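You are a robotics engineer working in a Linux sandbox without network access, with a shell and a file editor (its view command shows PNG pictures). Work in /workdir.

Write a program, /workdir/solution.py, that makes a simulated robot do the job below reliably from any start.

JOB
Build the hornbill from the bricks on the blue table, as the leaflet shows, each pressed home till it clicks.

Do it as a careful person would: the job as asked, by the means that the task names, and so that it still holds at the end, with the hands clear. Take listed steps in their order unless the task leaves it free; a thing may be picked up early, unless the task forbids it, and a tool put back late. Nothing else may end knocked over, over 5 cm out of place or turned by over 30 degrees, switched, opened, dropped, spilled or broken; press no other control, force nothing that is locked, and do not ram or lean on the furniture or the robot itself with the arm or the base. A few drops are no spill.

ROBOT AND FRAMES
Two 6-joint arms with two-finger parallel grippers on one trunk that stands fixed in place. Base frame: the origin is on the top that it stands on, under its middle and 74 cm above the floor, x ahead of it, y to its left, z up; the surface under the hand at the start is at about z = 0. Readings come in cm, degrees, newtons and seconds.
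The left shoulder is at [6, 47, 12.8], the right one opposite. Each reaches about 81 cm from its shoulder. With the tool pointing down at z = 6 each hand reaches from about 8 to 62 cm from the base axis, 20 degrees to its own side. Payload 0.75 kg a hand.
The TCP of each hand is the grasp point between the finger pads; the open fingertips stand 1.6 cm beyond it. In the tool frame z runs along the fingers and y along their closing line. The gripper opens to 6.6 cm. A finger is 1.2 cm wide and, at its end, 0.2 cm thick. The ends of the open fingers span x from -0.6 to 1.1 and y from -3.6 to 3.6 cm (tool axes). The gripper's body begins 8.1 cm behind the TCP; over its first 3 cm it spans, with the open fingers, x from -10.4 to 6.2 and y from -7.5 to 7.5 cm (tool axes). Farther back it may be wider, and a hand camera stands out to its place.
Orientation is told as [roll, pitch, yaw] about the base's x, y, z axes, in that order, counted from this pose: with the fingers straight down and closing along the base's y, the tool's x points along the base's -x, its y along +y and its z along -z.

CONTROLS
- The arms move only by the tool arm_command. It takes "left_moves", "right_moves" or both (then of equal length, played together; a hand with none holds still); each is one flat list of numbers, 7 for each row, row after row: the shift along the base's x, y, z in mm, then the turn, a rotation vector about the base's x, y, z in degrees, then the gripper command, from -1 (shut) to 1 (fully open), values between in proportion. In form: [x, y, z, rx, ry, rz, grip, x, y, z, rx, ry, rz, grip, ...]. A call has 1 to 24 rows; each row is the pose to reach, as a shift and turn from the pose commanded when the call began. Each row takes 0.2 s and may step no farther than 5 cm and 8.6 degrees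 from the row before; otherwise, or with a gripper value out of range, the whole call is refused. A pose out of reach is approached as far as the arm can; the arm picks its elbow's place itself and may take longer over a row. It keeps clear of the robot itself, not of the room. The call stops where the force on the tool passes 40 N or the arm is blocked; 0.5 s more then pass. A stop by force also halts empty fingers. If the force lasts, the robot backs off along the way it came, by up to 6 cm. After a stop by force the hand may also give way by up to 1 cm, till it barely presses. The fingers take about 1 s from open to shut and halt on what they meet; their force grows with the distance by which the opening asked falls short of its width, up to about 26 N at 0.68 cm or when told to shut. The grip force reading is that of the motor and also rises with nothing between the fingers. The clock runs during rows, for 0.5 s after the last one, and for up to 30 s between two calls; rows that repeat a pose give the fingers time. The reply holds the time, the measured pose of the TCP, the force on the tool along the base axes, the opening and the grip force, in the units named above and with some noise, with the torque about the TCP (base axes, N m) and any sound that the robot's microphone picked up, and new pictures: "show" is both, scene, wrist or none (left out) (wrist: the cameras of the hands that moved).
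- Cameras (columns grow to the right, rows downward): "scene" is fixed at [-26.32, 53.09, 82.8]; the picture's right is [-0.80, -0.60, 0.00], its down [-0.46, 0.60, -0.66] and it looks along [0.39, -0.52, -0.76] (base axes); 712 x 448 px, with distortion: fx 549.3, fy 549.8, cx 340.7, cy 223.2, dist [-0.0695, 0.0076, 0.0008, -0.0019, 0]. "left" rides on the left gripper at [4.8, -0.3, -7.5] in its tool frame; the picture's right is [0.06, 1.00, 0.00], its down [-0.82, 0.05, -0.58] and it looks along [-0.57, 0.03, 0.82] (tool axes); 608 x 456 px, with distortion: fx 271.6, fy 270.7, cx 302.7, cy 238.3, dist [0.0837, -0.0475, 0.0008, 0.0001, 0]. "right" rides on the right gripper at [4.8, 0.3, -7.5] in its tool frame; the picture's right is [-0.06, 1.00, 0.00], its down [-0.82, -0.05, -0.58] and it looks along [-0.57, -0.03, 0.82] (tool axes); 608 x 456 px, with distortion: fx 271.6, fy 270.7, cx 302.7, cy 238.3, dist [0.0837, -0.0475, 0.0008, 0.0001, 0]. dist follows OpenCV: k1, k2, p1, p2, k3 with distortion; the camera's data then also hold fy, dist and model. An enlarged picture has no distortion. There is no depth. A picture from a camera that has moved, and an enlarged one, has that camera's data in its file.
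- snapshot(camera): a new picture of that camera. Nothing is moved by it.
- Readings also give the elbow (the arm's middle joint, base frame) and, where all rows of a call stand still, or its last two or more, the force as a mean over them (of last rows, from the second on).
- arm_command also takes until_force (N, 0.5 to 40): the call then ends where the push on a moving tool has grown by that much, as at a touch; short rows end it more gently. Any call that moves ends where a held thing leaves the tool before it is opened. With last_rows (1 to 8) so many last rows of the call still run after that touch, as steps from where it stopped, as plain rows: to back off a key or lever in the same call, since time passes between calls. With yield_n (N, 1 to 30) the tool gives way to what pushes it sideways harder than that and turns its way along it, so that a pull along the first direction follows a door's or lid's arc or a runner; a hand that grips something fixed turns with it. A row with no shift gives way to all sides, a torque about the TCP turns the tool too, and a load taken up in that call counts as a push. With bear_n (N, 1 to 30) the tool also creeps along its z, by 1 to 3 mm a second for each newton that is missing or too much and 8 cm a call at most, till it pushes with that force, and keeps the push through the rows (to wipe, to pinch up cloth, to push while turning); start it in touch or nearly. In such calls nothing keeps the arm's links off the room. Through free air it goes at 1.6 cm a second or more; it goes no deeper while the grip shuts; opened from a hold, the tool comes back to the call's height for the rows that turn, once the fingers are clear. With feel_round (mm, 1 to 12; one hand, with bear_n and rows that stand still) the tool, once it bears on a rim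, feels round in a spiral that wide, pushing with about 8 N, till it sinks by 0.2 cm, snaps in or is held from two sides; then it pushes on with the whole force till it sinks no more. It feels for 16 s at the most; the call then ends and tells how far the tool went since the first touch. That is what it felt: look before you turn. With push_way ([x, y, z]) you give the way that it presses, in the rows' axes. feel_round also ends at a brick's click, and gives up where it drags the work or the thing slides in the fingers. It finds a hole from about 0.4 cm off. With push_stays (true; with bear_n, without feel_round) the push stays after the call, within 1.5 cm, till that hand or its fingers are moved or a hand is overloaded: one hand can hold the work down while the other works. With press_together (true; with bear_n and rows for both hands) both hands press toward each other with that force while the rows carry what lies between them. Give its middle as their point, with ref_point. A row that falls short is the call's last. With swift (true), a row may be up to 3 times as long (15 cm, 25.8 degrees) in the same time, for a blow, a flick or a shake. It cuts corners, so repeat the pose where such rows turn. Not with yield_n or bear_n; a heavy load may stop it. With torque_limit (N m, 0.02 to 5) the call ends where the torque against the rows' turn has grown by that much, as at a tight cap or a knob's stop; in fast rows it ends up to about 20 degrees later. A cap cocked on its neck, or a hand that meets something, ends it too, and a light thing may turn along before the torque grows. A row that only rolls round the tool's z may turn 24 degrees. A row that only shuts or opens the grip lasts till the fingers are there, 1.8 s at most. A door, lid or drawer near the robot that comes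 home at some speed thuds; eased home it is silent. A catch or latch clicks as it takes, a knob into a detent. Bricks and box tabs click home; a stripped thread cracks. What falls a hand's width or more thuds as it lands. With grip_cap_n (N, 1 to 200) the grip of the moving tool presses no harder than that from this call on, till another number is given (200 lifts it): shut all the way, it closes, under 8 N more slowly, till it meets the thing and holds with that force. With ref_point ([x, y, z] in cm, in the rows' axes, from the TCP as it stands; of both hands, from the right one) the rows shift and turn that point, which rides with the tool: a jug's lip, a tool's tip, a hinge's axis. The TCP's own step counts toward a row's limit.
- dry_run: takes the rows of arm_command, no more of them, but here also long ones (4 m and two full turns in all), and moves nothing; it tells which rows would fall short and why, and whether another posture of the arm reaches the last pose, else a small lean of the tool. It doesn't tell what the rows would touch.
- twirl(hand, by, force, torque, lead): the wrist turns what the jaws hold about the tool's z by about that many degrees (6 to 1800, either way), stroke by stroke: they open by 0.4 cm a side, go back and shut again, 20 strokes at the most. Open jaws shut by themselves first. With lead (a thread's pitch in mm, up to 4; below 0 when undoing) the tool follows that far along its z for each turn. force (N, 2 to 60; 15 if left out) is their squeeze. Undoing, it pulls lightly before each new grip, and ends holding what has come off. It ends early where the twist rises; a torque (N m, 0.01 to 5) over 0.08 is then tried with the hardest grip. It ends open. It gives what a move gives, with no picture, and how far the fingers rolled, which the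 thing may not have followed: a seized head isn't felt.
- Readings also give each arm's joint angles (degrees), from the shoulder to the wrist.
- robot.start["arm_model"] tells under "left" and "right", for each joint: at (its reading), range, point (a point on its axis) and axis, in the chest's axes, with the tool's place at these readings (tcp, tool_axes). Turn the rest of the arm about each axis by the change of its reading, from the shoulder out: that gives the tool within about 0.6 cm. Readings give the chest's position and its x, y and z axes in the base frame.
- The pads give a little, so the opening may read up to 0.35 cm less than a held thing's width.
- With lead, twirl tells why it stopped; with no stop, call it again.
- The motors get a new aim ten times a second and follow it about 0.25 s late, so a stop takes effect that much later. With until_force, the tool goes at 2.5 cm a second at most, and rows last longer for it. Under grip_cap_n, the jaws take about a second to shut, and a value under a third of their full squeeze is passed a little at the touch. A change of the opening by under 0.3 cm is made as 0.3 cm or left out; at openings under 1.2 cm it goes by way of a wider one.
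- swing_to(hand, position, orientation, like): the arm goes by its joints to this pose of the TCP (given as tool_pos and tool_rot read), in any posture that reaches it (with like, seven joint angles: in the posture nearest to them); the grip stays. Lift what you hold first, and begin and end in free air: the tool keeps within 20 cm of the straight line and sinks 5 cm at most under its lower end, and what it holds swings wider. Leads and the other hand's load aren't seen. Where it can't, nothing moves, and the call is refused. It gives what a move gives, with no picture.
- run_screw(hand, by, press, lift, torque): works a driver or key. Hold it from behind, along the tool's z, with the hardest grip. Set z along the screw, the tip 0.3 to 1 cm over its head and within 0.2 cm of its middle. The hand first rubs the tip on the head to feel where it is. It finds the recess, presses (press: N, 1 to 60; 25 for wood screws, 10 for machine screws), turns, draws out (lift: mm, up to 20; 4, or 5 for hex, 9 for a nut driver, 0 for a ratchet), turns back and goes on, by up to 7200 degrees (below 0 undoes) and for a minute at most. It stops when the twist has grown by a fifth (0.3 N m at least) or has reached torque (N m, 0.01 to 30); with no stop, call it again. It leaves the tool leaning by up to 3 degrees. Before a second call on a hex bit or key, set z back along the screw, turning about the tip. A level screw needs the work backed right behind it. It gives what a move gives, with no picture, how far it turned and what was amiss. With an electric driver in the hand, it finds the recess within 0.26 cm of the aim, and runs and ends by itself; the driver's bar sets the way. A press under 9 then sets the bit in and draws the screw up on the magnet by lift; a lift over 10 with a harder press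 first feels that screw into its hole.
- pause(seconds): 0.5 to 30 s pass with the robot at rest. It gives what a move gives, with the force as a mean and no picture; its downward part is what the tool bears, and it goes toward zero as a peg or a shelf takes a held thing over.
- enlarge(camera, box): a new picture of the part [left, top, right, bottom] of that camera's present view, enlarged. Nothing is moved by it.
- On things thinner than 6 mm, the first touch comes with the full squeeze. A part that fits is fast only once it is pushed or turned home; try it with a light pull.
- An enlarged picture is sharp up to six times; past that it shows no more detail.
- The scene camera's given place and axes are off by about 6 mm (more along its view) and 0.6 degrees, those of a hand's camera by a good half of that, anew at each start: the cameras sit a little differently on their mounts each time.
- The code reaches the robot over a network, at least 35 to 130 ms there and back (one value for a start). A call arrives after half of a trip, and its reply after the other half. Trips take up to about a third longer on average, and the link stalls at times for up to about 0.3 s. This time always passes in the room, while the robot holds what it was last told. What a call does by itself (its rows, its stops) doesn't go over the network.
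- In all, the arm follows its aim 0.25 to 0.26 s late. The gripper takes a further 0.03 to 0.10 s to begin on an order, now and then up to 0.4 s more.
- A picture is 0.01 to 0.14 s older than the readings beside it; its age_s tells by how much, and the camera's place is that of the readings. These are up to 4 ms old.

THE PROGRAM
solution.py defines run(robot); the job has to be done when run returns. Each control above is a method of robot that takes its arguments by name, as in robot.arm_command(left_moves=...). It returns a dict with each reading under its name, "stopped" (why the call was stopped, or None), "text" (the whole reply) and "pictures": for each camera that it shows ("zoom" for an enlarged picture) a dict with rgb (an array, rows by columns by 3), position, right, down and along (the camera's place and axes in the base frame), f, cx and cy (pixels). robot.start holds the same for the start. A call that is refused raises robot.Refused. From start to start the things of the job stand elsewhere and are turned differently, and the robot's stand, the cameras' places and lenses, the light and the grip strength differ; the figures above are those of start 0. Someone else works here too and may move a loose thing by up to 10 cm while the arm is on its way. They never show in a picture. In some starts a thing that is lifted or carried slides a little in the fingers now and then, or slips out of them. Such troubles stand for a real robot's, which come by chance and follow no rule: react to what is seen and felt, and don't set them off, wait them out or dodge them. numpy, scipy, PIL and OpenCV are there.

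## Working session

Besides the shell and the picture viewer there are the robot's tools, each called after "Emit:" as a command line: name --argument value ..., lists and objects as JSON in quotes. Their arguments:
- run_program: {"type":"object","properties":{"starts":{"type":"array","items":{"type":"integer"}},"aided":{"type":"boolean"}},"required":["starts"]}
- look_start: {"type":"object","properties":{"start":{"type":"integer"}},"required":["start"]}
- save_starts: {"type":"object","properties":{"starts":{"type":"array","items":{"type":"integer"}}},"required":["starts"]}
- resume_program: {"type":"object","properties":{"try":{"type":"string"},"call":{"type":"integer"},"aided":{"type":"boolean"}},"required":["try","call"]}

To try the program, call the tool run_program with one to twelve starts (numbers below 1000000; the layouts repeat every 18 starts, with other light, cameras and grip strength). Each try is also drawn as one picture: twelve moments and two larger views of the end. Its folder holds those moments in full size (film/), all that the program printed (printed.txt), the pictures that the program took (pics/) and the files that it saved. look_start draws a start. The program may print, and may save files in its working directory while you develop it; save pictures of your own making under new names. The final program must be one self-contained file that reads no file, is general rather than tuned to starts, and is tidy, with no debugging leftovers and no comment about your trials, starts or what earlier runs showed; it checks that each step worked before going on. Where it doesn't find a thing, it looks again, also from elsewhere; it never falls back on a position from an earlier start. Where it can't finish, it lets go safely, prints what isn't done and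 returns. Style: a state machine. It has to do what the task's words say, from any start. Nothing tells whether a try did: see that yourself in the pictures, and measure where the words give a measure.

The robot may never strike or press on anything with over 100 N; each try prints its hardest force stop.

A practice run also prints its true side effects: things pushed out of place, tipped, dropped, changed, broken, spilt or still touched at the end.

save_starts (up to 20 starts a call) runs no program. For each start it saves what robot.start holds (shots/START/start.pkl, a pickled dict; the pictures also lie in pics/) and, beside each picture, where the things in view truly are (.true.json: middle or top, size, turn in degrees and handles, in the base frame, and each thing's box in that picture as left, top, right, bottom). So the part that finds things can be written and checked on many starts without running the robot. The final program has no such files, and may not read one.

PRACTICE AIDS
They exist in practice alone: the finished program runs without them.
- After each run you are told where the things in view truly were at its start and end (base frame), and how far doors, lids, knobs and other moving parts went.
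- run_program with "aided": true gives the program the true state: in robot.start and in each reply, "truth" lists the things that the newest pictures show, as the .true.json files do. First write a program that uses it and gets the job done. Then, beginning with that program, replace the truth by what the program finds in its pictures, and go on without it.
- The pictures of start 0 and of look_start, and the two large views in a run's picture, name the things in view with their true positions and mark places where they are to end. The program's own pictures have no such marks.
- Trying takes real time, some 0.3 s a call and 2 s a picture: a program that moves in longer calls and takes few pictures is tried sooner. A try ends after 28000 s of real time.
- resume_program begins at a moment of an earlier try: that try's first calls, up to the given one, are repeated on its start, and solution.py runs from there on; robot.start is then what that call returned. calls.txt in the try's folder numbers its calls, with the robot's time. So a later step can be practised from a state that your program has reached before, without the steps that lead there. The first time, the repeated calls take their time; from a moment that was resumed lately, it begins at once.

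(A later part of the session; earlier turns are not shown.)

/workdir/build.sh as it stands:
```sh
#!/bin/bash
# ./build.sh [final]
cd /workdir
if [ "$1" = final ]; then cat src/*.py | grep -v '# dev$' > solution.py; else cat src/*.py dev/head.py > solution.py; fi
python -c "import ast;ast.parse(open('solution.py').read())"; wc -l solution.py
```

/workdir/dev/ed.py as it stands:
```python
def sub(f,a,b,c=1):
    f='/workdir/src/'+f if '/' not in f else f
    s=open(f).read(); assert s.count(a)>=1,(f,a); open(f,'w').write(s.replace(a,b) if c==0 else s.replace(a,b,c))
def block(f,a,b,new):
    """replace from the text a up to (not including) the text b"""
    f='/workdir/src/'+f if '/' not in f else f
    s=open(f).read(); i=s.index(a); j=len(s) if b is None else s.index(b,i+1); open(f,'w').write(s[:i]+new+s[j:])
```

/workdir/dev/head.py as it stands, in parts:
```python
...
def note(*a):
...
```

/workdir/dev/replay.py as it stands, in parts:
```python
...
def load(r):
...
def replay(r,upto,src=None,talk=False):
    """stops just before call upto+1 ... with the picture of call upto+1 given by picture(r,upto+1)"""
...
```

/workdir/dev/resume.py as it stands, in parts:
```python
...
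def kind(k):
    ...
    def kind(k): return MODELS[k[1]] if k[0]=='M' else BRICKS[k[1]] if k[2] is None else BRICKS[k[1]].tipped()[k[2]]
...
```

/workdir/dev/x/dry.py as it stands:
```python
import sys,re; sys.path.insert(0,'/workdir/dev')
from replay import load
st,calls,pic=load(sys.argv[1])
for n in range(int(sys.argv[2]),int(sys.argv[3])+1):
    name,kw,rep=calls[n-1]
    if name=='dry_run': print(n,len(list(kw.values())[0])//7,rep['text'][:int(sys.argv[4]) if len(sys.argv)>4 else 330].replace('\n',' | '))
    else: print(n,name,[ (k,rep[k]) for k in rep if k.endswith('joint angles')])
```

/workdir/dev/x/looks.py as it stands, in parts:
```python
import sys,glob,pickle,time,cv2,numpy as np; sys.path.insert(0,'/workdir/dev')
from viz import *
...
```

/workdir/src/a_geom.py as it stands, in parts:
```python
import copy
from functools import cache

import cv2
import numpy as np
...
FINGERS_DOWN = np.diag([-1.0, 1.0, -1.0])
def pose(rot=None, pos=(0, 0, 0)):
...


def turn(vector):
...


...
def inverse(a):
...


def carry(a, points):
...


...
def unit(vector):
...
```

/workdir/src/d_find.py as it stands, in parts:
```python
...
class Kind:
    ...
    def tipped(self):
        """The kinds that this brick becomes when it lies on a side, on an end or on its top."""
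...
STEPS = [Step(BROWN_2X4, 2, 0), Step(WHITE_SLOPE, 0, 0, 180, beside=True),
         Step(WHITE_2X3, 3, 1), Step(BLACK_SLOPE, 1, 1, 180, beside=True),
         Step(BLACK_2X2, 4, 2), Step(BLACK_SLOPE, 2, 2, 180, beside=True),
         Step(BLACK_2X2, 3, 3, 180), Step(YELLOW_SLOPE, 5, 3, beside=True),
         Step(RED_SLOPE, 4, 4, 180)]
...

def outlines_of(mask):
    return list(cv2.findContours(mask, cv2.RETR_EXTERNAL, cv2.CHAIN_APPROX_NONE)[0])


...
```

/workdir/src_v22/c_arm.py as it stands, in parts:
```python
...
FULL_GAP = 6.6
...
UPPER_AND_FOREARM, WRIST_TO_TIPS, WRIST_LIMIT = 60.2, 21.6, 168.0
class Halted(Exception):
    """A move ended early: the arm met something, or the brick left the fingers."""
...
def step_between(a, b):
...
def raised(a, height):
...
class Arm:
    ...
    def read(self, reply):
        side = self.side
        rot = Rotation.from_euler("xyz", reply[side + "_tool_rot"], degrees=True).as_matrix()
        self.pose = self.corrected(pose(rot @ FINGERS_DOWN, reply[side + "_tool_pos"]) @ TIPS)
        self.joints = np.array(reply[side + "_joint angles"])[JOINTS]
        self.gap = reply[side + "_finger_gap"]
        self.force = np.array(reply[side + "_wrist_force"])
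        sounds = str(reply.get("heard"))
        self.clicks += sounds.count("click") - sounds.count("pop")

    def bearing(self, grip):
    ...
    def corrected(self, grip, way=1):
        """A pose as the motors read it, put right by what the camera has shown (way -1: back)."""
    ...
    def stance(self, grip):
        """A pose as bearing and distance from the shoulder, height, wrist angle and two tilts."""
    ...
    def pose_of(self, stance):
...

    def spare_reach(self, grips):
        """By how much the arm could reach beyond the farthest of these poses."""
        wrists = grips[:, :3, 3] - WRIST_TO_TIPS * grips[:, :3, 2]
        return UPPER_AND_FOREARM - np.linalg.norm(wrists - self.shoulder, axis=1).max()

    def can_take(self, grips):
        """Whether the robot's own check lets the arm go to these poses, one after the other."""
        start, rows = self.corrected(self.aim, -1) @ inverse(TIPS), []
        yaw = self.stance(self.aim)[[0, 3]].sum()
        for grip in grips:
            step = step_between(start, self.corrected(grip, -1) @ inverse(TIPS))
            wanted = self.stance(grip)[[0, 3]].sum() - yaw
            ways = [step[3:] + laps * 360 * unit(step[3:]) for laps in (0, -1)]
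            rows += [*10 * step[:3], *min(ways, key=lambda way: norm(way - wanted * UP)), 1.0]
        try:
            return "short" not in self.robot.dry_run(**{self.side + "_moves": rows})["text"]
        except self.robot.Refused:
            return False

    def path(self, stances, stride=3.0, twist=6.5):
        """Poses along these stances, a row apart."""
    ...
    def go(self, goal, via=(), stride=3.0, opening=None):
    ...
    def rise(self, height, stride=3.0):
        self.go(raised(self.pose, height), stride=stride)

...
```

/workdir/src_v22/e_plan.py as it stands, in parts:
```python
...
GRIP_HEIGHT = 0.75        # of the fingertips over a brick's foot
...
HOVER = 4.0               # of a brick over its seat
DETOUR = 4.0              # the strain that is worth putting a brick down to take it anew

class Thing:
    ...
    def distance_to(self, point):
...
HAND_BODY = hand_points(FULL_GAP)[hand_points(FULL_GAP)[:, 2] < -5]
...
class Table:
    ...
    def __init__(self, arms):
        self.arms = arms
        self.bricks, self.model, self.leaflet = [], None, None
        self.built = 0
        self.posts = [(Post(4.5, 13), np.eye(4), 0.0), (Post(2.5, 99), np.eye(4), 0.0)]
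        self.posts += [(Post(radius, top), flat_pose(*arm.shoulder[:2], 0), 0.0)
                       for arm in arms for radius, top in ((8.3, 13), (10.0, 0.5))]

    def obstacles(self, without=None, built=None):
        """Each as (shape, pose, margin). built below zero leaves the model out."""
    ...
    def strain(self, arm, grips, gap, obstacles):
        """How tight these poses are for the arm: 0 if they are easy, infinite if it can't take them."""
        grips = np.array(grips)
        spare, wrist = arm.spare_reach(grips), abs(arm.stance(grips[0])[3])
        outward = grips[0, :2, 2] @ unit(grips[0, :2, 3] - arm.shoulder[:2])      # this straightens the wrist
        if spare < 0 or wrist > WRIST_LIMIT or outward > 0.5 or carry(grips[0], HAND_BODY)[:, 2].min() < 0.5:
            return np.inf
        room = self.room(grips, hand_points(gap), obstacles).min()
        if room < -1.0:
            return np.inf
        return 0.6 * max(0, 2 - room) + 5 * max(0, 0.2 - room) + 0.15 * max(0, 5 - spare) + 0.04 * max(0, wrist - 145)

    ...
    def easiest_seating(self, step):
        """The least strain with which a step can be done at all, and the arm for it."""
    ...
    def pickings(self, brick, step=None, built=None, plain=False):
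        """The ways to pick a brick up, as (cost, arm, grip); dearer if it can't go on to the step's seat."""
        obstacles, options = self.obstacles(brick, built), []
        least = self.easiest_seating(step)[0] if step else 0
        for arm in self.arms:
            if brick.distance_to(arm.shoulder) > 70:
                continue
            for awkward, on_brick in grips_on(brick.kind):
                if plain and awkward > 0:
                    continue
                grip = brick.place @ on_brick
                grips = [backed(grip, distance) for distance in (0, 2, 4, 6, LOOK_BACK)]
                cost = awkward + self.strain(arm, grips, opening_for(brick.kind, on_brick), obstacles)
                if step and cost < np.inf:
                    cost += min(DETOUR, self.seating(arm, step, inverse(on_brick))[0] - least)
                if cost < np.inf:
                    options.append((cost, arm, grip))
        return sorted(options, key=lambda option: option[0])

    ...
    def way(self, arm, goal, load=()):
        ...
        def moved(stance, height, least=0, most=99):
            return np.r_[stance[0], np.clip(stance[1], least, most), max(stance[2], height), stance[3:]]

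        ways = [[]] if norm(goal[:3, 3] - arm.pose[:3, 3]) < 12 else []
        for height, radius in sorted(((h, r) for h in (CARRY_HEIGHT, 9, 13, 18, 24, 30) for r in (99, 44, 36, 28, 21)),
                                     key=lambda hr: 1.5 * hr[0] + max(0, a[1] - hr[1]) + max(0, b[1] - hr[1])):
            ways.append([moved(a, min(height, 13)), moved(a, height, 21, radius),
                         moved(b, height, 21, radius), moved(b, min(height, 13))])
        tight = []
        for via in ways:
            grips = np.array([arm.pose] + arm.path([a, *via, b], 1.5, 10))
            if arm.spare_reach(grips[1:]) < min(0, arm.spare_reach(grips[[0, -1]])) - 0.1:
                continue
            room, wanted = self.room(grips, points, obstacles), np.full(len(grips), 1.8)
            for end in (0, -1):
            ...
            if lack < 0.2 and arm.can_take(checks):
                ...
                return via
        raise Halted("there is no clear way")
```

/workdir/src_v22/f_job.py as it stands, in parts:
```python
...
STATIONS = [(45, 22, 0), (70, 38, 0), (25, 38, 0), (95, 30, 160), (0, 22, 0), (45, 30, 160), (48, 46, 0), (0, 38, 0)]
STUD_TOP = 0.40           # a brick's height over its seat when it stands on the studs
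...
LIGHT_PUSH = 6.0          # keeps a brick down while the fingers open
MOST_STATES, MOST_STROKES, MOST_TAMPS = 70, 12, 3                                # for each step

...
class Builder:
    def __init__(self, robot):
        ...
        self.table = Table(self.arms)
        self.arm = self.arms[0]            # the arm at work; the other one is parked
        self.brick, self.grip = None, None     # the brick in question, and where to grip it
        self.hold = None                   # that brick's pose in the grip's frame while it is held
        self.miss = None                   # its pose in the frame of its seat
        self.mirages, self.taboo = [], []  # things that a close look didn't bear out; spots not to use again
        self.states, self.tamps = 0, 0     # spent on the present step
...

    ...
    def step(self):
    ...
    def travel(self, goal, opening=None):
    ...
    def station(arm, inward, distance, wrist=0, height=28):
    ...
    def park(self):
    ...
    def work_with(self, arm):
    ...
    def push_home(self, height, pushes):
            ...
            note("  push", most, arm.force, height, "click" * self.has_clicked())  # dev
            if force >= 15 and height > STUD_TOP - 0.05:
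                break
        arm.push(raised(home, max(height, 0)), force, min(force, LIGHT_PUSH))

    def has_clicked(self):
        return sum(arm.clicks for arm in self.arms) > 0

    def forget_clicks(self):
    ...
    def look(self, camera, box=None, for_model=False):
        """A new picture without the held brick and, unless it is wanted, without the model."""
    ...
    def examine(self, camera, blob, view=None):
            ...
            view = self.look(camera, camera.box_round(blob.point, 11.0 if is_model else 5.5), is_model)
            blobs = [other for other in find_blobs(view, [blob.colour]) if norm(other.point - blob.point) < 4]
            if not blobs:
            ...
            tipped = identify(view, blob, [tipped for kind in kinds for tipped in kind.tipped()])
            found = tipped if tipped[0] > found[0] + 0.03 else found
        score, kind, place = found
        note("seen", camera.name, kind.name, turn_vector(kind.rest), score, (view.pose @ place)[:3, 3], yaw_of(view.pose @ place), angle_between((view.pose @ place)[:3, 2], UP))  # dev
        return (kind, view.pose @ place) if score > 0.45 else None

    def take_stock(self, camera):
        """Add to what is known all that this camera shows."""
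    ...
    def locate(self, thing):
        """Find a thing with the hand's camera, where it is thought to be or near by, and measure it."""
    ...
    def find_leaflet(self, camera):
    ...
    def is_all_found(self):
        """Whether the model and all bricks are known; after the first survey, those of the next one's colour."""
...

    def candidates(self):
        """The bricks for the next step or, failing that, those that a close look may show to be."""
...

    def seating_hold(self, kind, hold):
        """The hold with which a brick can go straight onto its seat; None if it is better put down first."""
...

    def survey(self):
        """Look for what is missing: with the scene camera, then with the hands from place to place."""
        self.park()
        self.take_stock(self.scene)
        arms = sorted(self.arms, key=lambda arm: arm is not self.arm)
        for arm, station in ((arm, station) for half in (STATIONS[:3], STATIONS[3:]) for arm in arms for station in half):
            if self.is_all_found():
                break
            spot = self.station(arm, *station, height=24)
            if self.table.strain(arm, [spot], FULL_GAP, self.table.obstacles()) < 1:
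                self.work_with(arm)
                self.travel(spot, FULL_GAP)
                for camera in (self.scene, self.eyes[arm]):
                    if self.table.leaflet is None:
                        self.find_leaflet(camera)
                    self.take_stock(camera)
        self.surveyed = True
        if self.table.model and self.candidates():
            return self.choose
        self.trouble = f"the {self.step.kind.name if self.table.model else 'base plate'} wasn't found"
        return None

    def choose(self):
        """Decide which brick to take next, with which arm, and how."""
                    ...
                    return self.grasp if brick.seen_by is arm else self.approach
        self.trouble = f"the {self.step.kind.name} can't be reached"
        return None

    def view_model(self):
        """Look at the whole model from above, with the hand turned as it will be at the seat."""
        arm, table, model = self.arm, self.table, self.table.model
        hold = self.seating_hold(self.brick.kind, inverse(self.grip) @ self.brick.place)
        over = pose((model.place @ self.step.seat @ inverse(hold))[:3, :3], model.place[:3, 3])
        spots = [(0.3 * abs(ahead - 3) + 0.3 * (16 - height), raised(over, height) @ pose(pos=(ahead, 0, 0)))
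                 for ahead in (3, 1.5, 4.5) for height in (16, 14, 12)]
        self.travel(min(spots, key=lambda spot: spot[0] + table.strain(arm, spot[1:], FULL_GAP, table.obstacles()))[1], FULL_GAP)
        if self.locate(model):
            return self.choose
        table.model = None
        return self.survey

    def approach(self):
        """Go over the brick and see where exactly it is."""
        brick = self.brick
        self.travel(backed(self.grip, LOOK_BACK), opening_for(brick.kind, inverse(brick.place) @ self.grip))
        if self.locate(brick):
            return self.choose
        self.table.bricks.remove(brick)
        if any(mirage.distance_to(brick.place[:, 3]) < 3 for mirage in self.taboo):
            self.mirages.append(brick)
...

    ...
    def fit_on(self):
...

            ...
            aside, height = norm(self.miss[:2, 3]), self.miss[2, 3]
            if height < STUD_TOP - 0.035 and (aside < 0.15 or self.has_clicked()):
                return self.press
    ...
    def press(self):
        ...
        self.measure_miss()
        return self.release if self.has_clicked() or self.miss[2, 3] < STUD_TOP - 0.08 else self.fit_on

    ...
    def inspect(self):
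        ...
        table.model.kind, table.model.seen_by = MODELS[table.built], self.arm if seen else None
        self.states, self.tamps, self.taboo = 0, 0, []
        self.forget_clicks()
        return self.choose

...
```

```bash
cd /workdir && python dev/x/dry.py 22/1 262 274 260; echo; python dev/x/dry.py 22/5 298 302 260; echo;  python dev/x/dry.py 22/10 66 72 260
```

```text
262 8 every row is in reach
263 19 right hand would fall short: row 16, 17, 18, 19 (row 16: joint 5 at its end (1 is at the shoulder); short by 6.5 cm and 2.0 degrees; no clear posture reaches the last pose from here)
264 19 right hand would fall short: row 16, 17, 18, 19 (row 16: joint 5 at its end (1 is at the shoulder); short by 6.5 cm and 2.0 degrees; no clear posture reaches the last pose from here)
265 19 right hand would fall short: row 16, 17, 18, 19 (row 16: joint 5 at its end (1 is at the shoulder); short by 6.5 cm and 2.0 degrees; no clear posture reaches the last pose from here)
266 16 right hand would fall short: row 15, 16 (row 15: the arm is stretched; short by 2.5 cm and 0.0 degrees; no clear posture reaches the last pose from here)
267 16 right hand would fall short: row 15, 16 (row 15: the arm is stretched; short by 2.5 cm and 0.0 degrees; no clear posture reaches the last pose from here)
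268 16 right hand would fall short: row 15, 16 (row 15: the arm is stretched; short by 2.5 cm and 0.0 degrees; no clear posture reaches the last pose from here)
269 16 right hand would fall short: row 15, 16 (row 15: the arm is stretched; short by 2.7 cm and 0.0 degrees; no clear posture reaches the last pose from here)
270 19 right hand would fall short: row 17, 18, 19 (row 17: joint 5 at its end (1 is at the shoulder); short by 1.8 cm and 0.0 degrees; no clear posture reaches the last pose from here)
271 19 right hand would fall short: row 18, 19 (row 18: the arm is stretched; short by 2.6 cm and 0.0 degrees; no clear posture reaches the last pose from here)
272 arm_command [('left_joint angles', [-40.9, -27.1, 0.0, 102.0, 2.0, 104.9, 0.2]), ('right_joint angles', [-36.3, -25.6, 0.0, 99.8, -1.9, 106.3, 3.5])]
273 arm_command [('left_joint angles', [-40.9, -27.1, 0.0, 101.9, 2.0, 104.9, 0.2]), ('right_joint angles', [-36.3, -22.8, 0.0, 93.2, -2.3, 111.7, 3.3])]
274 8 every row is in reach

298 enlarge []
299 16 right hand would fall short: row 16 (row 16: the arm is stretched; short by 1.4 cm and 0.0 degrees; no clear posture reaches the last pose from here; it does with the tool turned by [28.0, 10.0, -2.0] degrees about the base axes)
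300 16 right hand would fall short: row 16 (row 16: the arm is stretched; short by 1.4 cm and 0.0 degrees; no clear posture reaches the last pose from here; it does with the tool turned by [28.0, 10.0, -2.0] degrees about the base axes)
301 17 right hand would fall short: row 16, 17 (row 16: the arm is stretched; short by 0.8 cm and 0.0 degrees; no clear posture reaches the last pose from here; it does with the tool turned by [28.0, 10.0, -2.0] degrees about the base axes)
302 19 right hand would fall short: row 19 (row 19: the arm is stretched; short by 1.6 cm and 0.0 degrees; no clear posture reaches the last pose from here; it does with the tool turned by [28.0, 10.0, -2.0] degrees about the base axes)

66 arm_command [('left_joint angles', [-40.9, -26.5, 0.0, 101.2, 0.6, 105.8, -1.3]), ('right_joint angles', [-41.7, -25.6, 0.0, 100.6, 3.2, 106.5, -1.7])]
67 9 every row is in reach
68 17 left hand would fall short: row 16, 17 (row 16: the arm is stretched; short by 4.2 cm and 7.0 degrees; no clear posture reaches the last pose from here; it does with the tool turned by [-15.0, -26.0, 0.0] degrees about the base axes)
69 17 left hand would fall short: row 16, 17 (row 16: the arm is stretched; short by 4.2 cm and 7.0 degrees; no clear posture reaches the last pose from here; it does with the tool turned by [-15.0, -26.0, 0.0] degrees about the base axes)
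70 17 left hand would fall short: row 16, 17 (row 16: the arm is stretched; short by 4.2 cm and 7.0 degrees; no clear posture reaches the last pose from here; it does with the tool turned by [-15.0, -26.0, 0.0] degrees about the base axes)
71 19 left hand would fall short: row 19 (row 19: the arm is stretched; short by 2.4 cm and 0.0 degrees; no clear posture reaches the last pose from here; it does with the tool turned by [-15.0, -26.0, 0.0] degrees about the base axes)
72 19 left hand would fall short: row 19 (row 19: the arm is stretched; short by 2.4 cm and 0.0 degrees; no clear posture reaches the last pose from here; it does with the tool turned by [-15.0, -26.0, 0.0] degrees about the base axes)
```

```bash
cd /workdir && cat > dev/x/reach1.py <<'E'
import sys; sys.path.insert(0,'/workdir/dev')
from replay import *
for r,upto in (('22/1',262),('22/5',298),('22/10',67)):
    g,b,fk=replay(r,upto)
    m=b.table.model
    print(r,'model',m.place[:2,3],g['yaw_of'](m.place),'built',b.table.built,'arm',b.arm.side,[ (a.side,round(m.distance_to(a.shoulder),1),a.lean_error,round(a.rise_error,2)) for a in b.arms])
    name,kw,rep=fk.calls[upto]
    rows=np.array(list(kw.values())[0]).reshape(-1,7)
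    arm=b.arm
    start=arm.corrected(arm.aim,-1)@g['inverse'](g['TIPS'])
    last=g['nudged'](start,np.r_[rows[-1,:3]/10,rows[-1,3:6]])@g['TIPS']
    print('  goal motor',arm.stance(last),'spare motor',arm.spare_reach(last[None]),'corrected',arm.spare_reach(arm.corrected(last)[None]))
E
python dev/x/reach1.py
```

```text
22/1 model [13.81  9.15] 100.2375562895154 built 5 arm right [('left', 38.7, array([ 1.29, -0.82,  0.  ]), np.float64(0.07)), ('right', 56.7, array([ 1.92, -2.43,  0.  ]), np.float64(0.09))]
  goal motor [  82.99   59.55   15.83 -162.74   -2.4    -1.77] spare motor -4.983708490120193 corrected -4.177239302077666
22/5 model [21.61  6.57] 64.66818297130905 built 6 arm right [('left', 43.3, array([ 2.74, -0.6 ,  0.  ]), np.float64(-0.25)), ('right', 55.8, array([-3.38, -1.36,  0.  ]), np.float64(-0.26))]
  goal motor [73.72 55.91 11.36 -8.77 -0.35  3.44] spare motor 0.30572080914787847 corrected 0.8747212868449097
22/10 model [19.17 -8.56] 16.263860608716815 built 1 arm left [('left', 57.1, array([0., 0., 0.]), 0.0), ('right', 40.6, array([-1.05, -1.44,  0.  ]), np.float64(0.02))]
  goal motor [-73.68  57.01  16.   -90.06   0.22   0.  ] spare motor -2.045790321140764 corrected -2.045790321140764
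```

```bash
cd /workdir && ls runs/022_start1 | head -20; ls runs | tail -40; python - <<'E'
import json
t=json.load(open('/workdir/shots/9/pics/000_scene.true.json')) if False else None
import glob
print(glob.glob('/workdir/shots/9/*'),glob.glob('/workdir/shots/9/pics/*'))
print(open(glob.glob('/workdir/shots/9/pics/*scene.true.json')[0]).read()[:1500])
E
cat dev/data.py
```

```text
calls.pkl
calls.txt
film
film.png
log.txt
pics
printed.txt
solution.py
011_start4
012_start0
012_start1
012_start2
013_start10
013_start11
013_start12
013_start13
013_start14
013_start3
013_start4
013_start5
013_start6
013_start7
013_start8
013_start9
014_start15
014_start16
014_start17
015_start8
016_start8
017_start0
018_start0
018_start4
018_start7
018_start9
019_start0
019_start4
019_start7
019_start9
020_start4
021_start7
022_start1
022_start10
022_start11
022_start2
022_start3
022_start5
022_start6
022_start8
['/workdir/shots/9/start.pkl', '/workdir/shots/9/pics'] ['/workdir/shots/9/pics/000_scene.png', '/workdir/shots/9/pics/000_left.json', '/workdir/shots/9/pics/000_left.png', '/workdir/shots/9/pics/000_scene.json', '/workdir/shots/9/pics/000_scene.true.json', '/workdir/shots/9/pics/000_right.true.json', '/workdir/shots/9/pics/000_right.png', '/workdir/shots/9/pics/000_left.true.json', '/workdir/shots/9/pics/000_right.json']
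{"time_s": 0.0, "things": [{"name": "green base plate", "centre": [39.3, -6.1, 0.5], "size": [12.8, 6.4, 1.1], "yaw": 123.0, "tilt": 0, "foot_top_z": [0.0, 1.1], "box": [327, 143, 384, 194]}, {"name": "brown two-by-four brick", "centre": [23.3, -19.8, 1.2], "size": [6.4, 3.2, 2.3], "yaw": 108.0, "tilt": 0, "foot_top_z": [0.0, 2.3], "box": [408, 210, 440, 235]}, {"name": "white two-by-two sloped brick", "centre": [17.4, -0.4, 1.2], "size": [3.2, 3.2, 2.3], "yaw": -141.0, "tilt": 0, "foot_top_z": [0.0, 2.3], "box": [335, 248, 355, 268]}, {"name": "white two-by-three brick", "centre": [40.1, -23.0, 1.2], "size": [4.8, 3.2, 2.3], "yaw": 174.0, "tilt": 0, "foot_top_z": [0.0, 2.3], "box": [417, 145, 432, 166]}, {"name": "black two-by-two sloped brick", "centre": [19.1, 8.4, 1.2], "size": [3.2, 3.2, 2.3], "yaw": -75.0, "tilt": 0, "foot_top_z": [0.0, 2.3], "box": [297, 248, 315, 266]}, {"name": "black two-by-two brick", "centre": [26.2, 12.7, 1.2], "size": [3.2, 3.2, 2.3], "yaw": 8.0, "tilt": 0, "foot_top_z": [0.0, 2.3], "box": [275, 221, 292, 239]}, {"name": "black two-by-two sloped brick", "centre": [27.2, -3.1, 1.2], "size": [3.2, 3.2, 2.3], "yaw": -95.0, "tilt": 0, "foot_top_z": [0.0, 2.3], "box": [343, 208, 357, 224]}, {"name": "black two-by-two brick", "centre": [18.3, -29.1, 1.2], "size": [3.2, 3.2, 2.3], "yaw": -126.0, "tilt": 0, "foot_top_z": [0.0, 2.3], "box": [458, 228, 477, 247]}, {"name": "yellow two-by-three sloped brick", "centre": [28.8, 2.4, 1.2], "size": [4.8, 3.2, 
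from viz import *
def D(i): return pickle.load(open(glob.glob(f'/workdir/runs/01[234]_start{i}/data.pkl')[0],'rb'))
```

```bash
cd /workdir && cat > dev/x/reach2.py <<'E'
import json,numpy as np,pickle
np.set_printoptions(precision=1,suppress=True,linewidth=170)
g={'note':lambda *a:None}
import glob
exec(''.join(open(f).read() for f in sorted(glob.glob('/workdir/src/*.py'))),g)
for i in range(18):
    st=pickle.load(open(f'/workdir/shots/{i}/start.pkl','rb'))
    class R: start=st
    arms=[g['Arm'](R,s) for s in ('left','right')]
    th=None
    for f in glob.glob(f'/workdir/shots/{i}/pics/*.true.json'):
        for t in json.load(open(f))['things']:
            if 'plate' in t['name']: th=t
    if th is None: print(i,'?'); continue
    out=[]
    for flip in (0,180):
        P=g['flat_pose'](*th['centre'][:2],th['yaw']+flip)
        row=[]
        for s in g['STEPS']:
            grip=P@s.seat@g['pose'](g['FINGERS_DOWN'],(s.kind.grip+0.8*s.beside,0,4.75))
            row.append(max(a.spare_reach(grip[None]) for a in arms))
        out.append(np.array(row))
    print(i,th['centre'][:2],th['yaw'],out[0][-4:],out[1][-4:])
E
python dev/x/reach2.py; tail -5 runs/019_start9/log.txt; tail -3 runs/019_start9/printed.txt
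```

```text
0 [28.7, -2.1] -145.0 [4.9 6.1 9.  6.7] [8.6 6.1 3.  3.9]
1 [13.9, 6.8] 102.0 [13.4 14.6 17.9 15.3] [17.5 14.6 11.3 12.2]
2 [16.0, 3.5] -17.0 [13.1 11.3  9.6  9.7] [11.  11.3 12.9 11.3]
3 [19.3, 4.5] 37.0 [11.4 11.4 12.4 11.1] [12.8 11.4 10.2 10. ]
4 [22.9, -11.5] -110.0 [14.9 16.1 19.3 16.7] [19.  16.1 12.8 13.7]
5 [21.8, 6.4] -114.0 [14.5 12.3  9.9 10.3] [11.6 12.3 14.5 12.5]
6 [29.8, -4.7] -10.0 [9.1 7.7 6.5 6.4] [7.7 7.7 8.7 7.5]
7 [17.3, -11.1] -125.0 [16.5 17.6 20.6 18.1] [20.4 17.6 14.5 15.2]
8 [26.1, 9.5] -88.0 [15.8 13.2 10.2 10.9] [12.1 13.2 16.1 13.7]
9 [39.3, -6.1] 123.0 [5.1 3.8 2.6 2.6] [3.8 3.8 4.7 3.6]
10 [19.1, -8.2] 20.0 [16.7 14.6 12.5 12.8] [14.1 14.6 16.6 14.7]
11 [27.4, 9.2] 6.0 [14.  12.4 11.  10.9] [12.3 12.4 13.6 12.2]
12 [16.5, 20.6] -78.0 [28.4 25.5 22.5 23. ] [24.7 25.5 28.4 25.7]
13 [31.7, -4.4] 176.0 [6.3 6.6 8.  6.6] [8.2 6.6 4.9 5.1]
14 [38.3, 12.4] -166.0 [ 8.5  8.8 10.4  8.8] [10.5  8.8  7.1  7.3]
15 [31.3, 0.2] -100.0 [5.7 3.4 6.3 3.9] [5.7 3.4 6.  3.9]
16 [14.6, -9.8] 116.0 [19.5 17.1 14.5 15. ] [16.4 17.1 19.6 17.4]
17 [30.5, -4.0] -45.0 [6.9 6.8 7.6 6.5] [8.  6.8 5.8 5.6]
 385 state release right 8
 387 state inspect right 8
 388   sight 0.85 [-0.02 -0.02 -0.02 0.03 0.10 -0.09]
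 388   HOME 0.82 [0.59 0.07 -0.36] [-0.17 -0.13 0.28] True
 388 state choose right 9
The hornbill is built.
real 516 cpu 34 strokes 43 halts 0
```

```bash
cd /workdir && cat > /tmp/e1.py <<'E'
import sys; sys.path.insert(0,'/workdir/dev')
from ed import *
# reach
block('c_arm.py','    def spare_reach','    def can_take','''    def spare_reach(self, grips):
        """By how much the arm could reach beyond the farthest of these poses."""
        x, y, z = (grips[:, :3, 3] - WRIST_TO_TIPS * grips[:, :3, 2] - self.shoulder).T
        outward = np.hypot(x, y) - WRIST_TO_TIPS * np.radians(self.lean_error[1])
        return UPPER_AND_FOREARM - np.hypot(outward, z - self.rise_error).max()

    def within_reach(self, stance, spare):
        """The stance, drawn in as far as it takes to have so much reach to spare."""
        return stance - np.eye(6)[1] * 1.3 * max(0, spare - self.spare_reach(self.pose_of(stance)[None]))

''')
sub('c_arm.py','''        self.go(raised(self.pose, height), stride=stride)''','''        self.go(self.pose_of(self.within_reach(self.stance(raised(self.pose, height)), 0.5)), stride=stride)''')
sub('e_plan.py','''DETOUR = 4.0 ''','''SPARE_REACH = 1.5         # nearer than this to full stretch an arm can't be relied on
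DETOUR = 4.0 ''')
sub('e_plan.py','''        self.built = 0
''','''        self.built = 0
        self.refused = []                  # (arm, pose) to which no way was found
''')
sub('e_plan.py','''        if spare < 0 or wrist > WRIST_LIMIT or outward > 0.5 or carry(grips[0], HAND_BODY)[:, 2].min() < 0.5:
            return np.inf
''','''        if spare < SPARE_REACH or wrist > WRIST_LIMIT or outward > 0.5 or carry(grips[0], HAND_BODY)[:, 2].min() < 0.5:
            return np.inf
        if any(other is arm and np.abs((grips - goal) * (10, 10, 10, 1)).max((1, 2)).min() < 2 for other, goal in self.refused):
            return np.inf
''')
sub('e_plan.py','0.15 * max(0, 5 - spare)','0.7 * max(0, 5 - spare)')
sub('e_plan.py','''        least = self.easiest_seating(step)[0] if step else 0''','''        least = min(self.easiest_seating(step)[0], 99) if step else 0''')
sub('e_plan.py','''            return np.r_[stance[0], np.clip(stance[1], least, most), max(stance[2], height), stance[3:]]
''','''            stance = np.r_[stance[0], np.clip(stance[1], least, most), max(stance[2], height), stance[3:]]
            return arm.within_reach(stance, SPARE_REACH)
''')
sub('e_plan.py','''< min(0, arm.spare_reach(grips[[0, -1]])) - 0.1:''','''< min(SPARE_REACH, arm.spare_reach(grips[[0, -1]])) - 0.3:''')
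sub('e_plan.py','''        raise Halted("there is no clear way")''','''        self.refused.append((arm, goal))
        raise Halted("there is no clear way")''')
block('f_job.py','    def view_model','    def approach','''    def view_model(self):
        """Look at the whole model from above, with the hand turned as it will be at the seat."""
        arm, table, model = self.arm, self.table, self.table.model
        hold = self.seating_hold(self.brick.kind, inverse(self.grip) @ self.brick.place)
        seat = model.place @ self.step.seat @ inverse(hold)
        across, spots = turn([0, 0, arm.bearing(seat)])[:, 1], []
        for lean, ahead, height in product((0, 10, 20), (3, 1.5, 4.5), (16, 14, 12)):
            spot = pose(turn(-lean * across) @ seat[:3, :3], model.place[:3, 3]) @ pose(pos=(ahead, 0, -height))
            cost = 0.12 * lean + 0.3 * abs(ahead - 3) + 0.3 * (16 - height)
            spots.append((cost + table.strain(arm, [spot], FULL_GAP, table.obstacles()), spot))
        cost, spot = min(spots, key=lambda option: option[0])
        if cost == np.inf:
            table.refused.append((arm, seat))
            return self.choose
        self.travel(spot, FULL_GAP)
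        if self.locate(model):
            return self.choose
        table.model = None
        return self.survey

''')
sub('a_geom.py','from functools import cache\n','from functools import cache\nfrom itertools import product\n')
# survey
block('f_job.py','    def survey','    def choose','''    def survey(self):
        """Look for what is missing: with the scene camera, then with the hands from place to place."""
        self.park()
        self.take_stock(self.scene)
        while not self.is_all_found() and (self.stations or self.plan_round()):
            arm, spot = self.stations.pop(0)
            if self.table.strain(arm, [spot], FULL_GAP, self.table.obstacles()) < 1:
                self.work_with(arm)
                self.travel(spot, FULL_GAP)
                for camera in (self.scene, self.eyes[arm]):
                    if self.table.leaflet is None:
                        self.find_leaflet(camera)
                    self.take_stock(camera)
            self.surveyed |= not self.stations
        self.surveyed = True
        if self.table.model and self.candidates():
            return self.choose
        self.trouble = f"the {self.step.kind.name if self.table.model else 'base plate'} wasn't found"
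        return None

''')
sub('f_job.py','''    def candidates(self):''','''    def plan_round(self):
        """Lay out one more round of places to look from, unlike the last; False if there have been enough."""
        if self.rounds == MOST_ROUNDS:
            return False
        arms, shift = sorted(self.arms, key=lambda arm: arm is not self.arm), self.rounds
        self.stations = [(arm, self.station(arm, inward + 11 * shift, distance + 3 * shift, wrist - 50 * shift, 24))
                         for half in (STATIONS[:3], STATIONS[3:]) for arm in arms for inward, distance, wrist in half]
        self.rounds, self.mirages = self.rounds + 1, [] if self.rounds else self.mirages
        return True

    def candidates(self):''')
sub('f_job.py','''MOST_STATES, MOST_STROKES, MOST_TAMPS = 70, 12, 3                                # for each step''','''MOST_STATES, MOST_ROUNDS, MOST_STROKES, MOST_TAMPS = 90, 3, 12, 3                # for each step''')
block('f_job.py','        self.mirages, self.taboo = [], []','    def run','''        self.mirages = []                  # things that a close look didn't bear out
        self.surveyed, self.trouble = False, None
        self.begin_step()

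    def begin_step(self):
        self.states, self.rounds, self.tamps = 0, 0, 0
        self.stations = []                 # places still to look from
        self.taboo = []                    # spots not to use again
        self.stud_top = STUD_TOP           # as it seems in the pictures of this seat
        self.table.refused = []
        self.forget_clicks()

''')
sub('f_job.py','''        self.states, self.tamps, self.taboo = 0, 0, []
        self.forget_clicks()
''','''        self.begin_step()
''')
sub('f_job.py','''        self.trouble = f"the {self.step.kind.name} can't be reached"
        return None
''','''        doubtful = [brick for brick in wanted if brick.seen_by not in self.arms]
        if doubtful or table.refused:
            self.mirages += [] if table.refused else doubtful
            table.bricks, table.refused = [brick for brick in table.bricks if brick not in doubtful], []
            return self.survey
        self.trouble = f"the {self.step.kind.name} can't be reached"
        return None
''')
sub('f_job.py','''            found = tipped if tipped[0] > found[0] + 0.03 else found''','''            found = tipped if tipped[0] > max(found[0] + 0.03, 0.66) else found''')
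sub('f_job.py','''        return (kind, view.pose @ place) if score > 0.45 else None''','''        place = view.pose @ place
        return (kind, place) if score > 0.45 and (camera is self.scene or abs(place[2, 3]) < 3) else None''')
# press
sub('f_job.py','''            if force >= 15 and height > STUD_TOP - 0.05:
                break''','''            if force >= 15 and height > STUD_TOP - (0.1 if force >= 25 else 0.04):     # it stands on the studs
                break''')
sub('f_job.py','''            if height < STUD_TOP - 0.035 and (aside''','''            if height < self.stud_top - 0.035 and (aside''')
sub('f_job.py','''        return self.release if self.has_clicked() or self.miss[2, 3] < STUD_TOP - 0.08 else self.fit_on''','''        if self.has_clicked() or self.miss[2, 3] < STUD_TOP - 0.11:
            return self.release
        self.stud_top = min(self.stud_top, self.miss[2, 3])
        return self.fit_on''')
E
python /tmp/e1.py && ./build.sh && grep -n "state press" -B3 -A14 runs/022_start11/log.txt | sed -n '/ 5$/,$p' | cut -c1-170 | head -90
```

```text
1819 solution.py
489: 384 state press left 5
490- 385   push 10 [-1.40 2.60 6.60] 0.26 
491- 386   push 15 [-0.20 1.50 10.30] 0.07 
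492- 387   push 20 [-0.10 0.30 14.90] 0.01 
493- 388    >> ['heard: click']
494- 388   push 25 [1.40 -3.20 20.80] -0.03 click
495- 390   hold 0.88 [-0.01 -0.01 -0.02 0.21 -0.85 0.12] [-0.42 0.01 0.44]
496- 390   sight 0.84 [-0.11 0.09 0.03 0.04 0.14 -0.54]
497- 390   MISS [0.77 -0.27 -0.48] [-1.18 -0.96 -0.05] F [0.00 0.20 1.20] lag [-0.82 1.02 -0.34]
498- 390 state release left 5
499- 392 state inspect left 5
500- 393   sight 0.89 [-0.06 -0.04 -0.07 0.00 0.11 0.21]
501- 393   HOME 0.94 [0.04 0.03 -0.25] [-0.38 -0.21 0.22] True
502- 393 state choose left 6
503- 397 plan black 2x2 brick right 4.80 [68.98 37.30 0.75 -39.08 0.00 0.00]   
--
578- 471   hold 0.87 [-0.01 0.01 0.00 -0.18 -0.12 -0.07] [-0.02 -0.02 0.67]
579- 471   sight 0.88 [-0.02 0.06 -0.00 0.06 0.08 -0.24]
580- 471   MISS [0.44 0.12 2.97] [0.37 0.00 0.49] F [0.40 0.80 4.10] lag [-0.44 0.43 1.01]
581: 471 state press left 6
582- 472   push 10 [-1.00 -0.30 7.00] 0.24 
583- 473   push 15 [1.40 -2.70 9.50] 0.03 
584- 474    >> ['heard: click']
585- 474   push 20 [0.70 -3.90 14.90] -0.02 click
586- 476   hold 0.93 [-0.00 -0.00 -0.00 0.07 -0.05 -0.01] [-0.02 -0.02 0.67]
587- 476   sight 0.87 [-0.08 0.19 0.03 -0.00 -0.03 0.06]
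588- 476   MISS [0.46 0.03 -0.55] [-0.20 -0.16 0.23] F [0.10 1.40 1.30] lag [-0.84 1.92 -0.32]
589- 476 state release left 6
590- 478 state inspect left 6
591- 479   sight 0.88 [-0.02 -0.02 -0.03 0.03 -0.08 0.18]
592- 479   HOME 0.88 [0.27 -0.09 -0.72] [-0.50 -0.02 -0.07] True
593- 479 state choose left 7
594- 483 plan yellow 2x3 slope right 4.80 [46.37 39.50 0.75 -101.64 0.00 0.00]   
595- 483 state approach right 7
--
645- 532   hold 0.77 [-0.00 -0.02 -0.07 0.38 -0.76 0.09] [-1.41 0.01 0.44]
646- 532   sight 0.86 [-0.08 0.02 -0.01 -0.16 0.15 -0.11]
647- 532   MISS [0.34 -0.17 3.86] [-0.26 -1.04 -0.16] F [-0.60 1.60 3.10] lag [0.31 0.51 0.98]
648: 532 state press left 7
649- 533   push 10 [0.40 -2.20 5.60] 0.20 
650- 534    >> ['heard: click']
651- 534   push 15 [-0.60 0.50 10.60] 0.06 click
652- 536   hold 0.77 [0.02 0.01 -0.01 -0.12 0.18 -0.06] [-1.40 0.01 0.43]
653- 536   sight 0.89 [-0.03 0.13 -0.02 -0.01 0.05 -0.38]
654- 536   MISS [0.18 -0.06 0.88] [0.16 -1.07 -0.31] F [0.00 -0.30 2.20] lag [-0.27 1.22 0.01]
655- 536 state release left 7
656- 538 state inspect left 7
657- 539   sight 0.85 [-0.00 -0.05 0.01 0.07 -0.12 0.10]
658- 539   HOME 0.87 [0.16 -0.08 -0.15] [0.29 -0.17 -0.42] True
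659- 539 state choose left 8
660- 540 plan red 2x2 slope left 0.50 [-55.79 20.01 0.75 11.51 0.00 0.00]   
661- 540 state approach left 8
662- 543 seen left red 2x2 slope [0.00 0.00 0.00] 0.91 [17.95 32.67 0.02] -42.60 0.39
--
684- 560   hold 0.93 [0.00 -0.00 0.00 0.08 0.03 0.08] [-0.28 -0.01 0.67]
685- 560   sight 0.77 [-0.02 0.02 0.05 0.02 0.06 -0.46]
686- 560   MISS [0.52 -0.06 2.89] [-0.09 0.03 0.11] F [1.50 -1.40 5.00] lag [-0.61 -0.02 1.35]
687: 560 state press left 8
688- 561   push 10 [-0.30 -0.20 7.10] 0.23 
689- 562   push 15 [0.50 -1.60 9.60] 0.01 
690- 563    >> ['heard: click']
691- 563   push 20 [2.80 -3.50 15.70] -0.02 click
692- 565   hold 0.92 [-0.02 0.00 0.01 -0.02 -0.38 -0.03] [-0.30 -0.01 0.68]
693- 565   sight 0.78 [-0.01 0.12 0.00 -0.04 -0.05 -0.17]
694- 565   MISS [0.68 -0.14 -0.41] [-0.52 -0.35 -0.17] F [0.20 0.10 1.80] lag [-0.10 1.18 -0.30]
695- 565 state release left 8
696- 567 state inspect left 8
697- 568   sight 0.83 [-0.01 -0.05 -0.03 0.00 -0.16 0.18]
698- 568   HOME 0.92 [0.60 -0.12 -0.41] [-0.59 -0.37 -0.13] True
699- 568 state choose left 9
```

```bash
cd /workdir && cat > /tmp/e2.py <<'E'
import sys; sys.path.insert(0,'/workdir/dev')
from ed import *
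sub('f_job.py','''    def has_clicked(self):''','''    def draw_nearer(self):
        """Slide the model in by the brick that is still held, if the steps to come are hard to reach."""
        model = self.table.model
        tops = np.array([model.place @ step.seat @ pose(FINGERS_DOWN, (step.kind.grip, 0, GRIP_HEIGHT + HOVER))
                         for step in STEPS[self.table.built:]])
        nearest = max(self.arms, key=lambda arm: arm.spare_reach(tops))
        lack, before = SPARE_REACH + 2.0 - nearest.spare_reach(tops), self.arm.pose
        if lack > 0.7:
            note("  NEARER", lack)  # dev
            shift = min(lack, 3.5) * unit((nearest.shoulder - model.place[:3, 3]) * (1, 1, 0))
            self.arm.go(pose(pos=shift) @ before, stride=0.4)
            model.place = pose(pos=(*step_between(before, self.arm.pose)[:2], 0)) @ model.place

    def has_clicked(self):''')
sub('f_job.py','''        arm = self.arm
        lifted = ''','''        arm = self.arm
        if self.has_clicked():
            self.draw_nearer()
        lifted = ''')
E
python /tmp/e2.py && ./build.sh && cat > dev/x/bulge.py <<'E'
import sys; sys.path.insert(0,'/workdir/dev')
from replay import *
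for upto in (6,112):
    g0,b0,fk=replay('22/3',upto)
    g={'note':lambda *a:print(*a)}
    exec(''.join(open(f).read() for f in sorted(glob.glob('/workdir/src/*.py'))),g)
    name,kw,rep=fk.calls[upto]; print(name,kw)
    cam=b0.scene if kw['camera']=='scene' else b0.eyes[[a for a in b0.arms if a.side==kw['camera']][0]]
    v0=cam.look(); 
    v=g['View'].__new__(g['View']); v.__dict__=v0.__dict__
    im=v.rgb.copy()
    for bl in g['find_blobs'](v,g['COLOURS']):
        print(bl.colour,bl.point,bl.whole)
        cv2.drawContours(im,g['outlines_of'](bl.mask.view(np.uint8)),-1,(255,0,255),1)
    cv2.imwrite(f'/workdir/v/b{upto}.png',im[:,:,::-1])
E
python dev/x/bulge.py; python - <<'E'
import cv2,numpy as np
a=cv2.imread('/workdir/v/b6.png');b=cv2.imread('/workdir/v/b112.png')
cv2.imwrite('/workdir/v/a.png',np.hstack([a,b[:448]]))
E
```

```text
1834 solution.py
snapshot {'camera': 'scene'}
brown [ 15.25 -21.9    1.  ] True
white [0.37 1.35 1.  ] True
white [ 8.97 -6.09  1.  ] True
white [24.94 -7.52  1.  ] True
black [6.94 9.92 1.  ] True
black [  3.27 -26.5    1.  ] True
black [ 4.76 34.87  1.  ] True
black [-2.73  1.84  1.  ] True
black [54.59 12.47  1.  ] True
yellow [ 19.09 -31.66   1.  ] True
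red [-2.02 12.35  1.  ] True
snapshot {'camera': 'left'}
white [16.69 40.7   1.  ] True
white [32.73  8.31  1.  ] True
black [31.65 15.72  1.  ] True
black [ 6.08 10.07  1.  ] True
black [ 3.5 33.4  1. ] True
red [-2.98 12.89  1.  ] True
```

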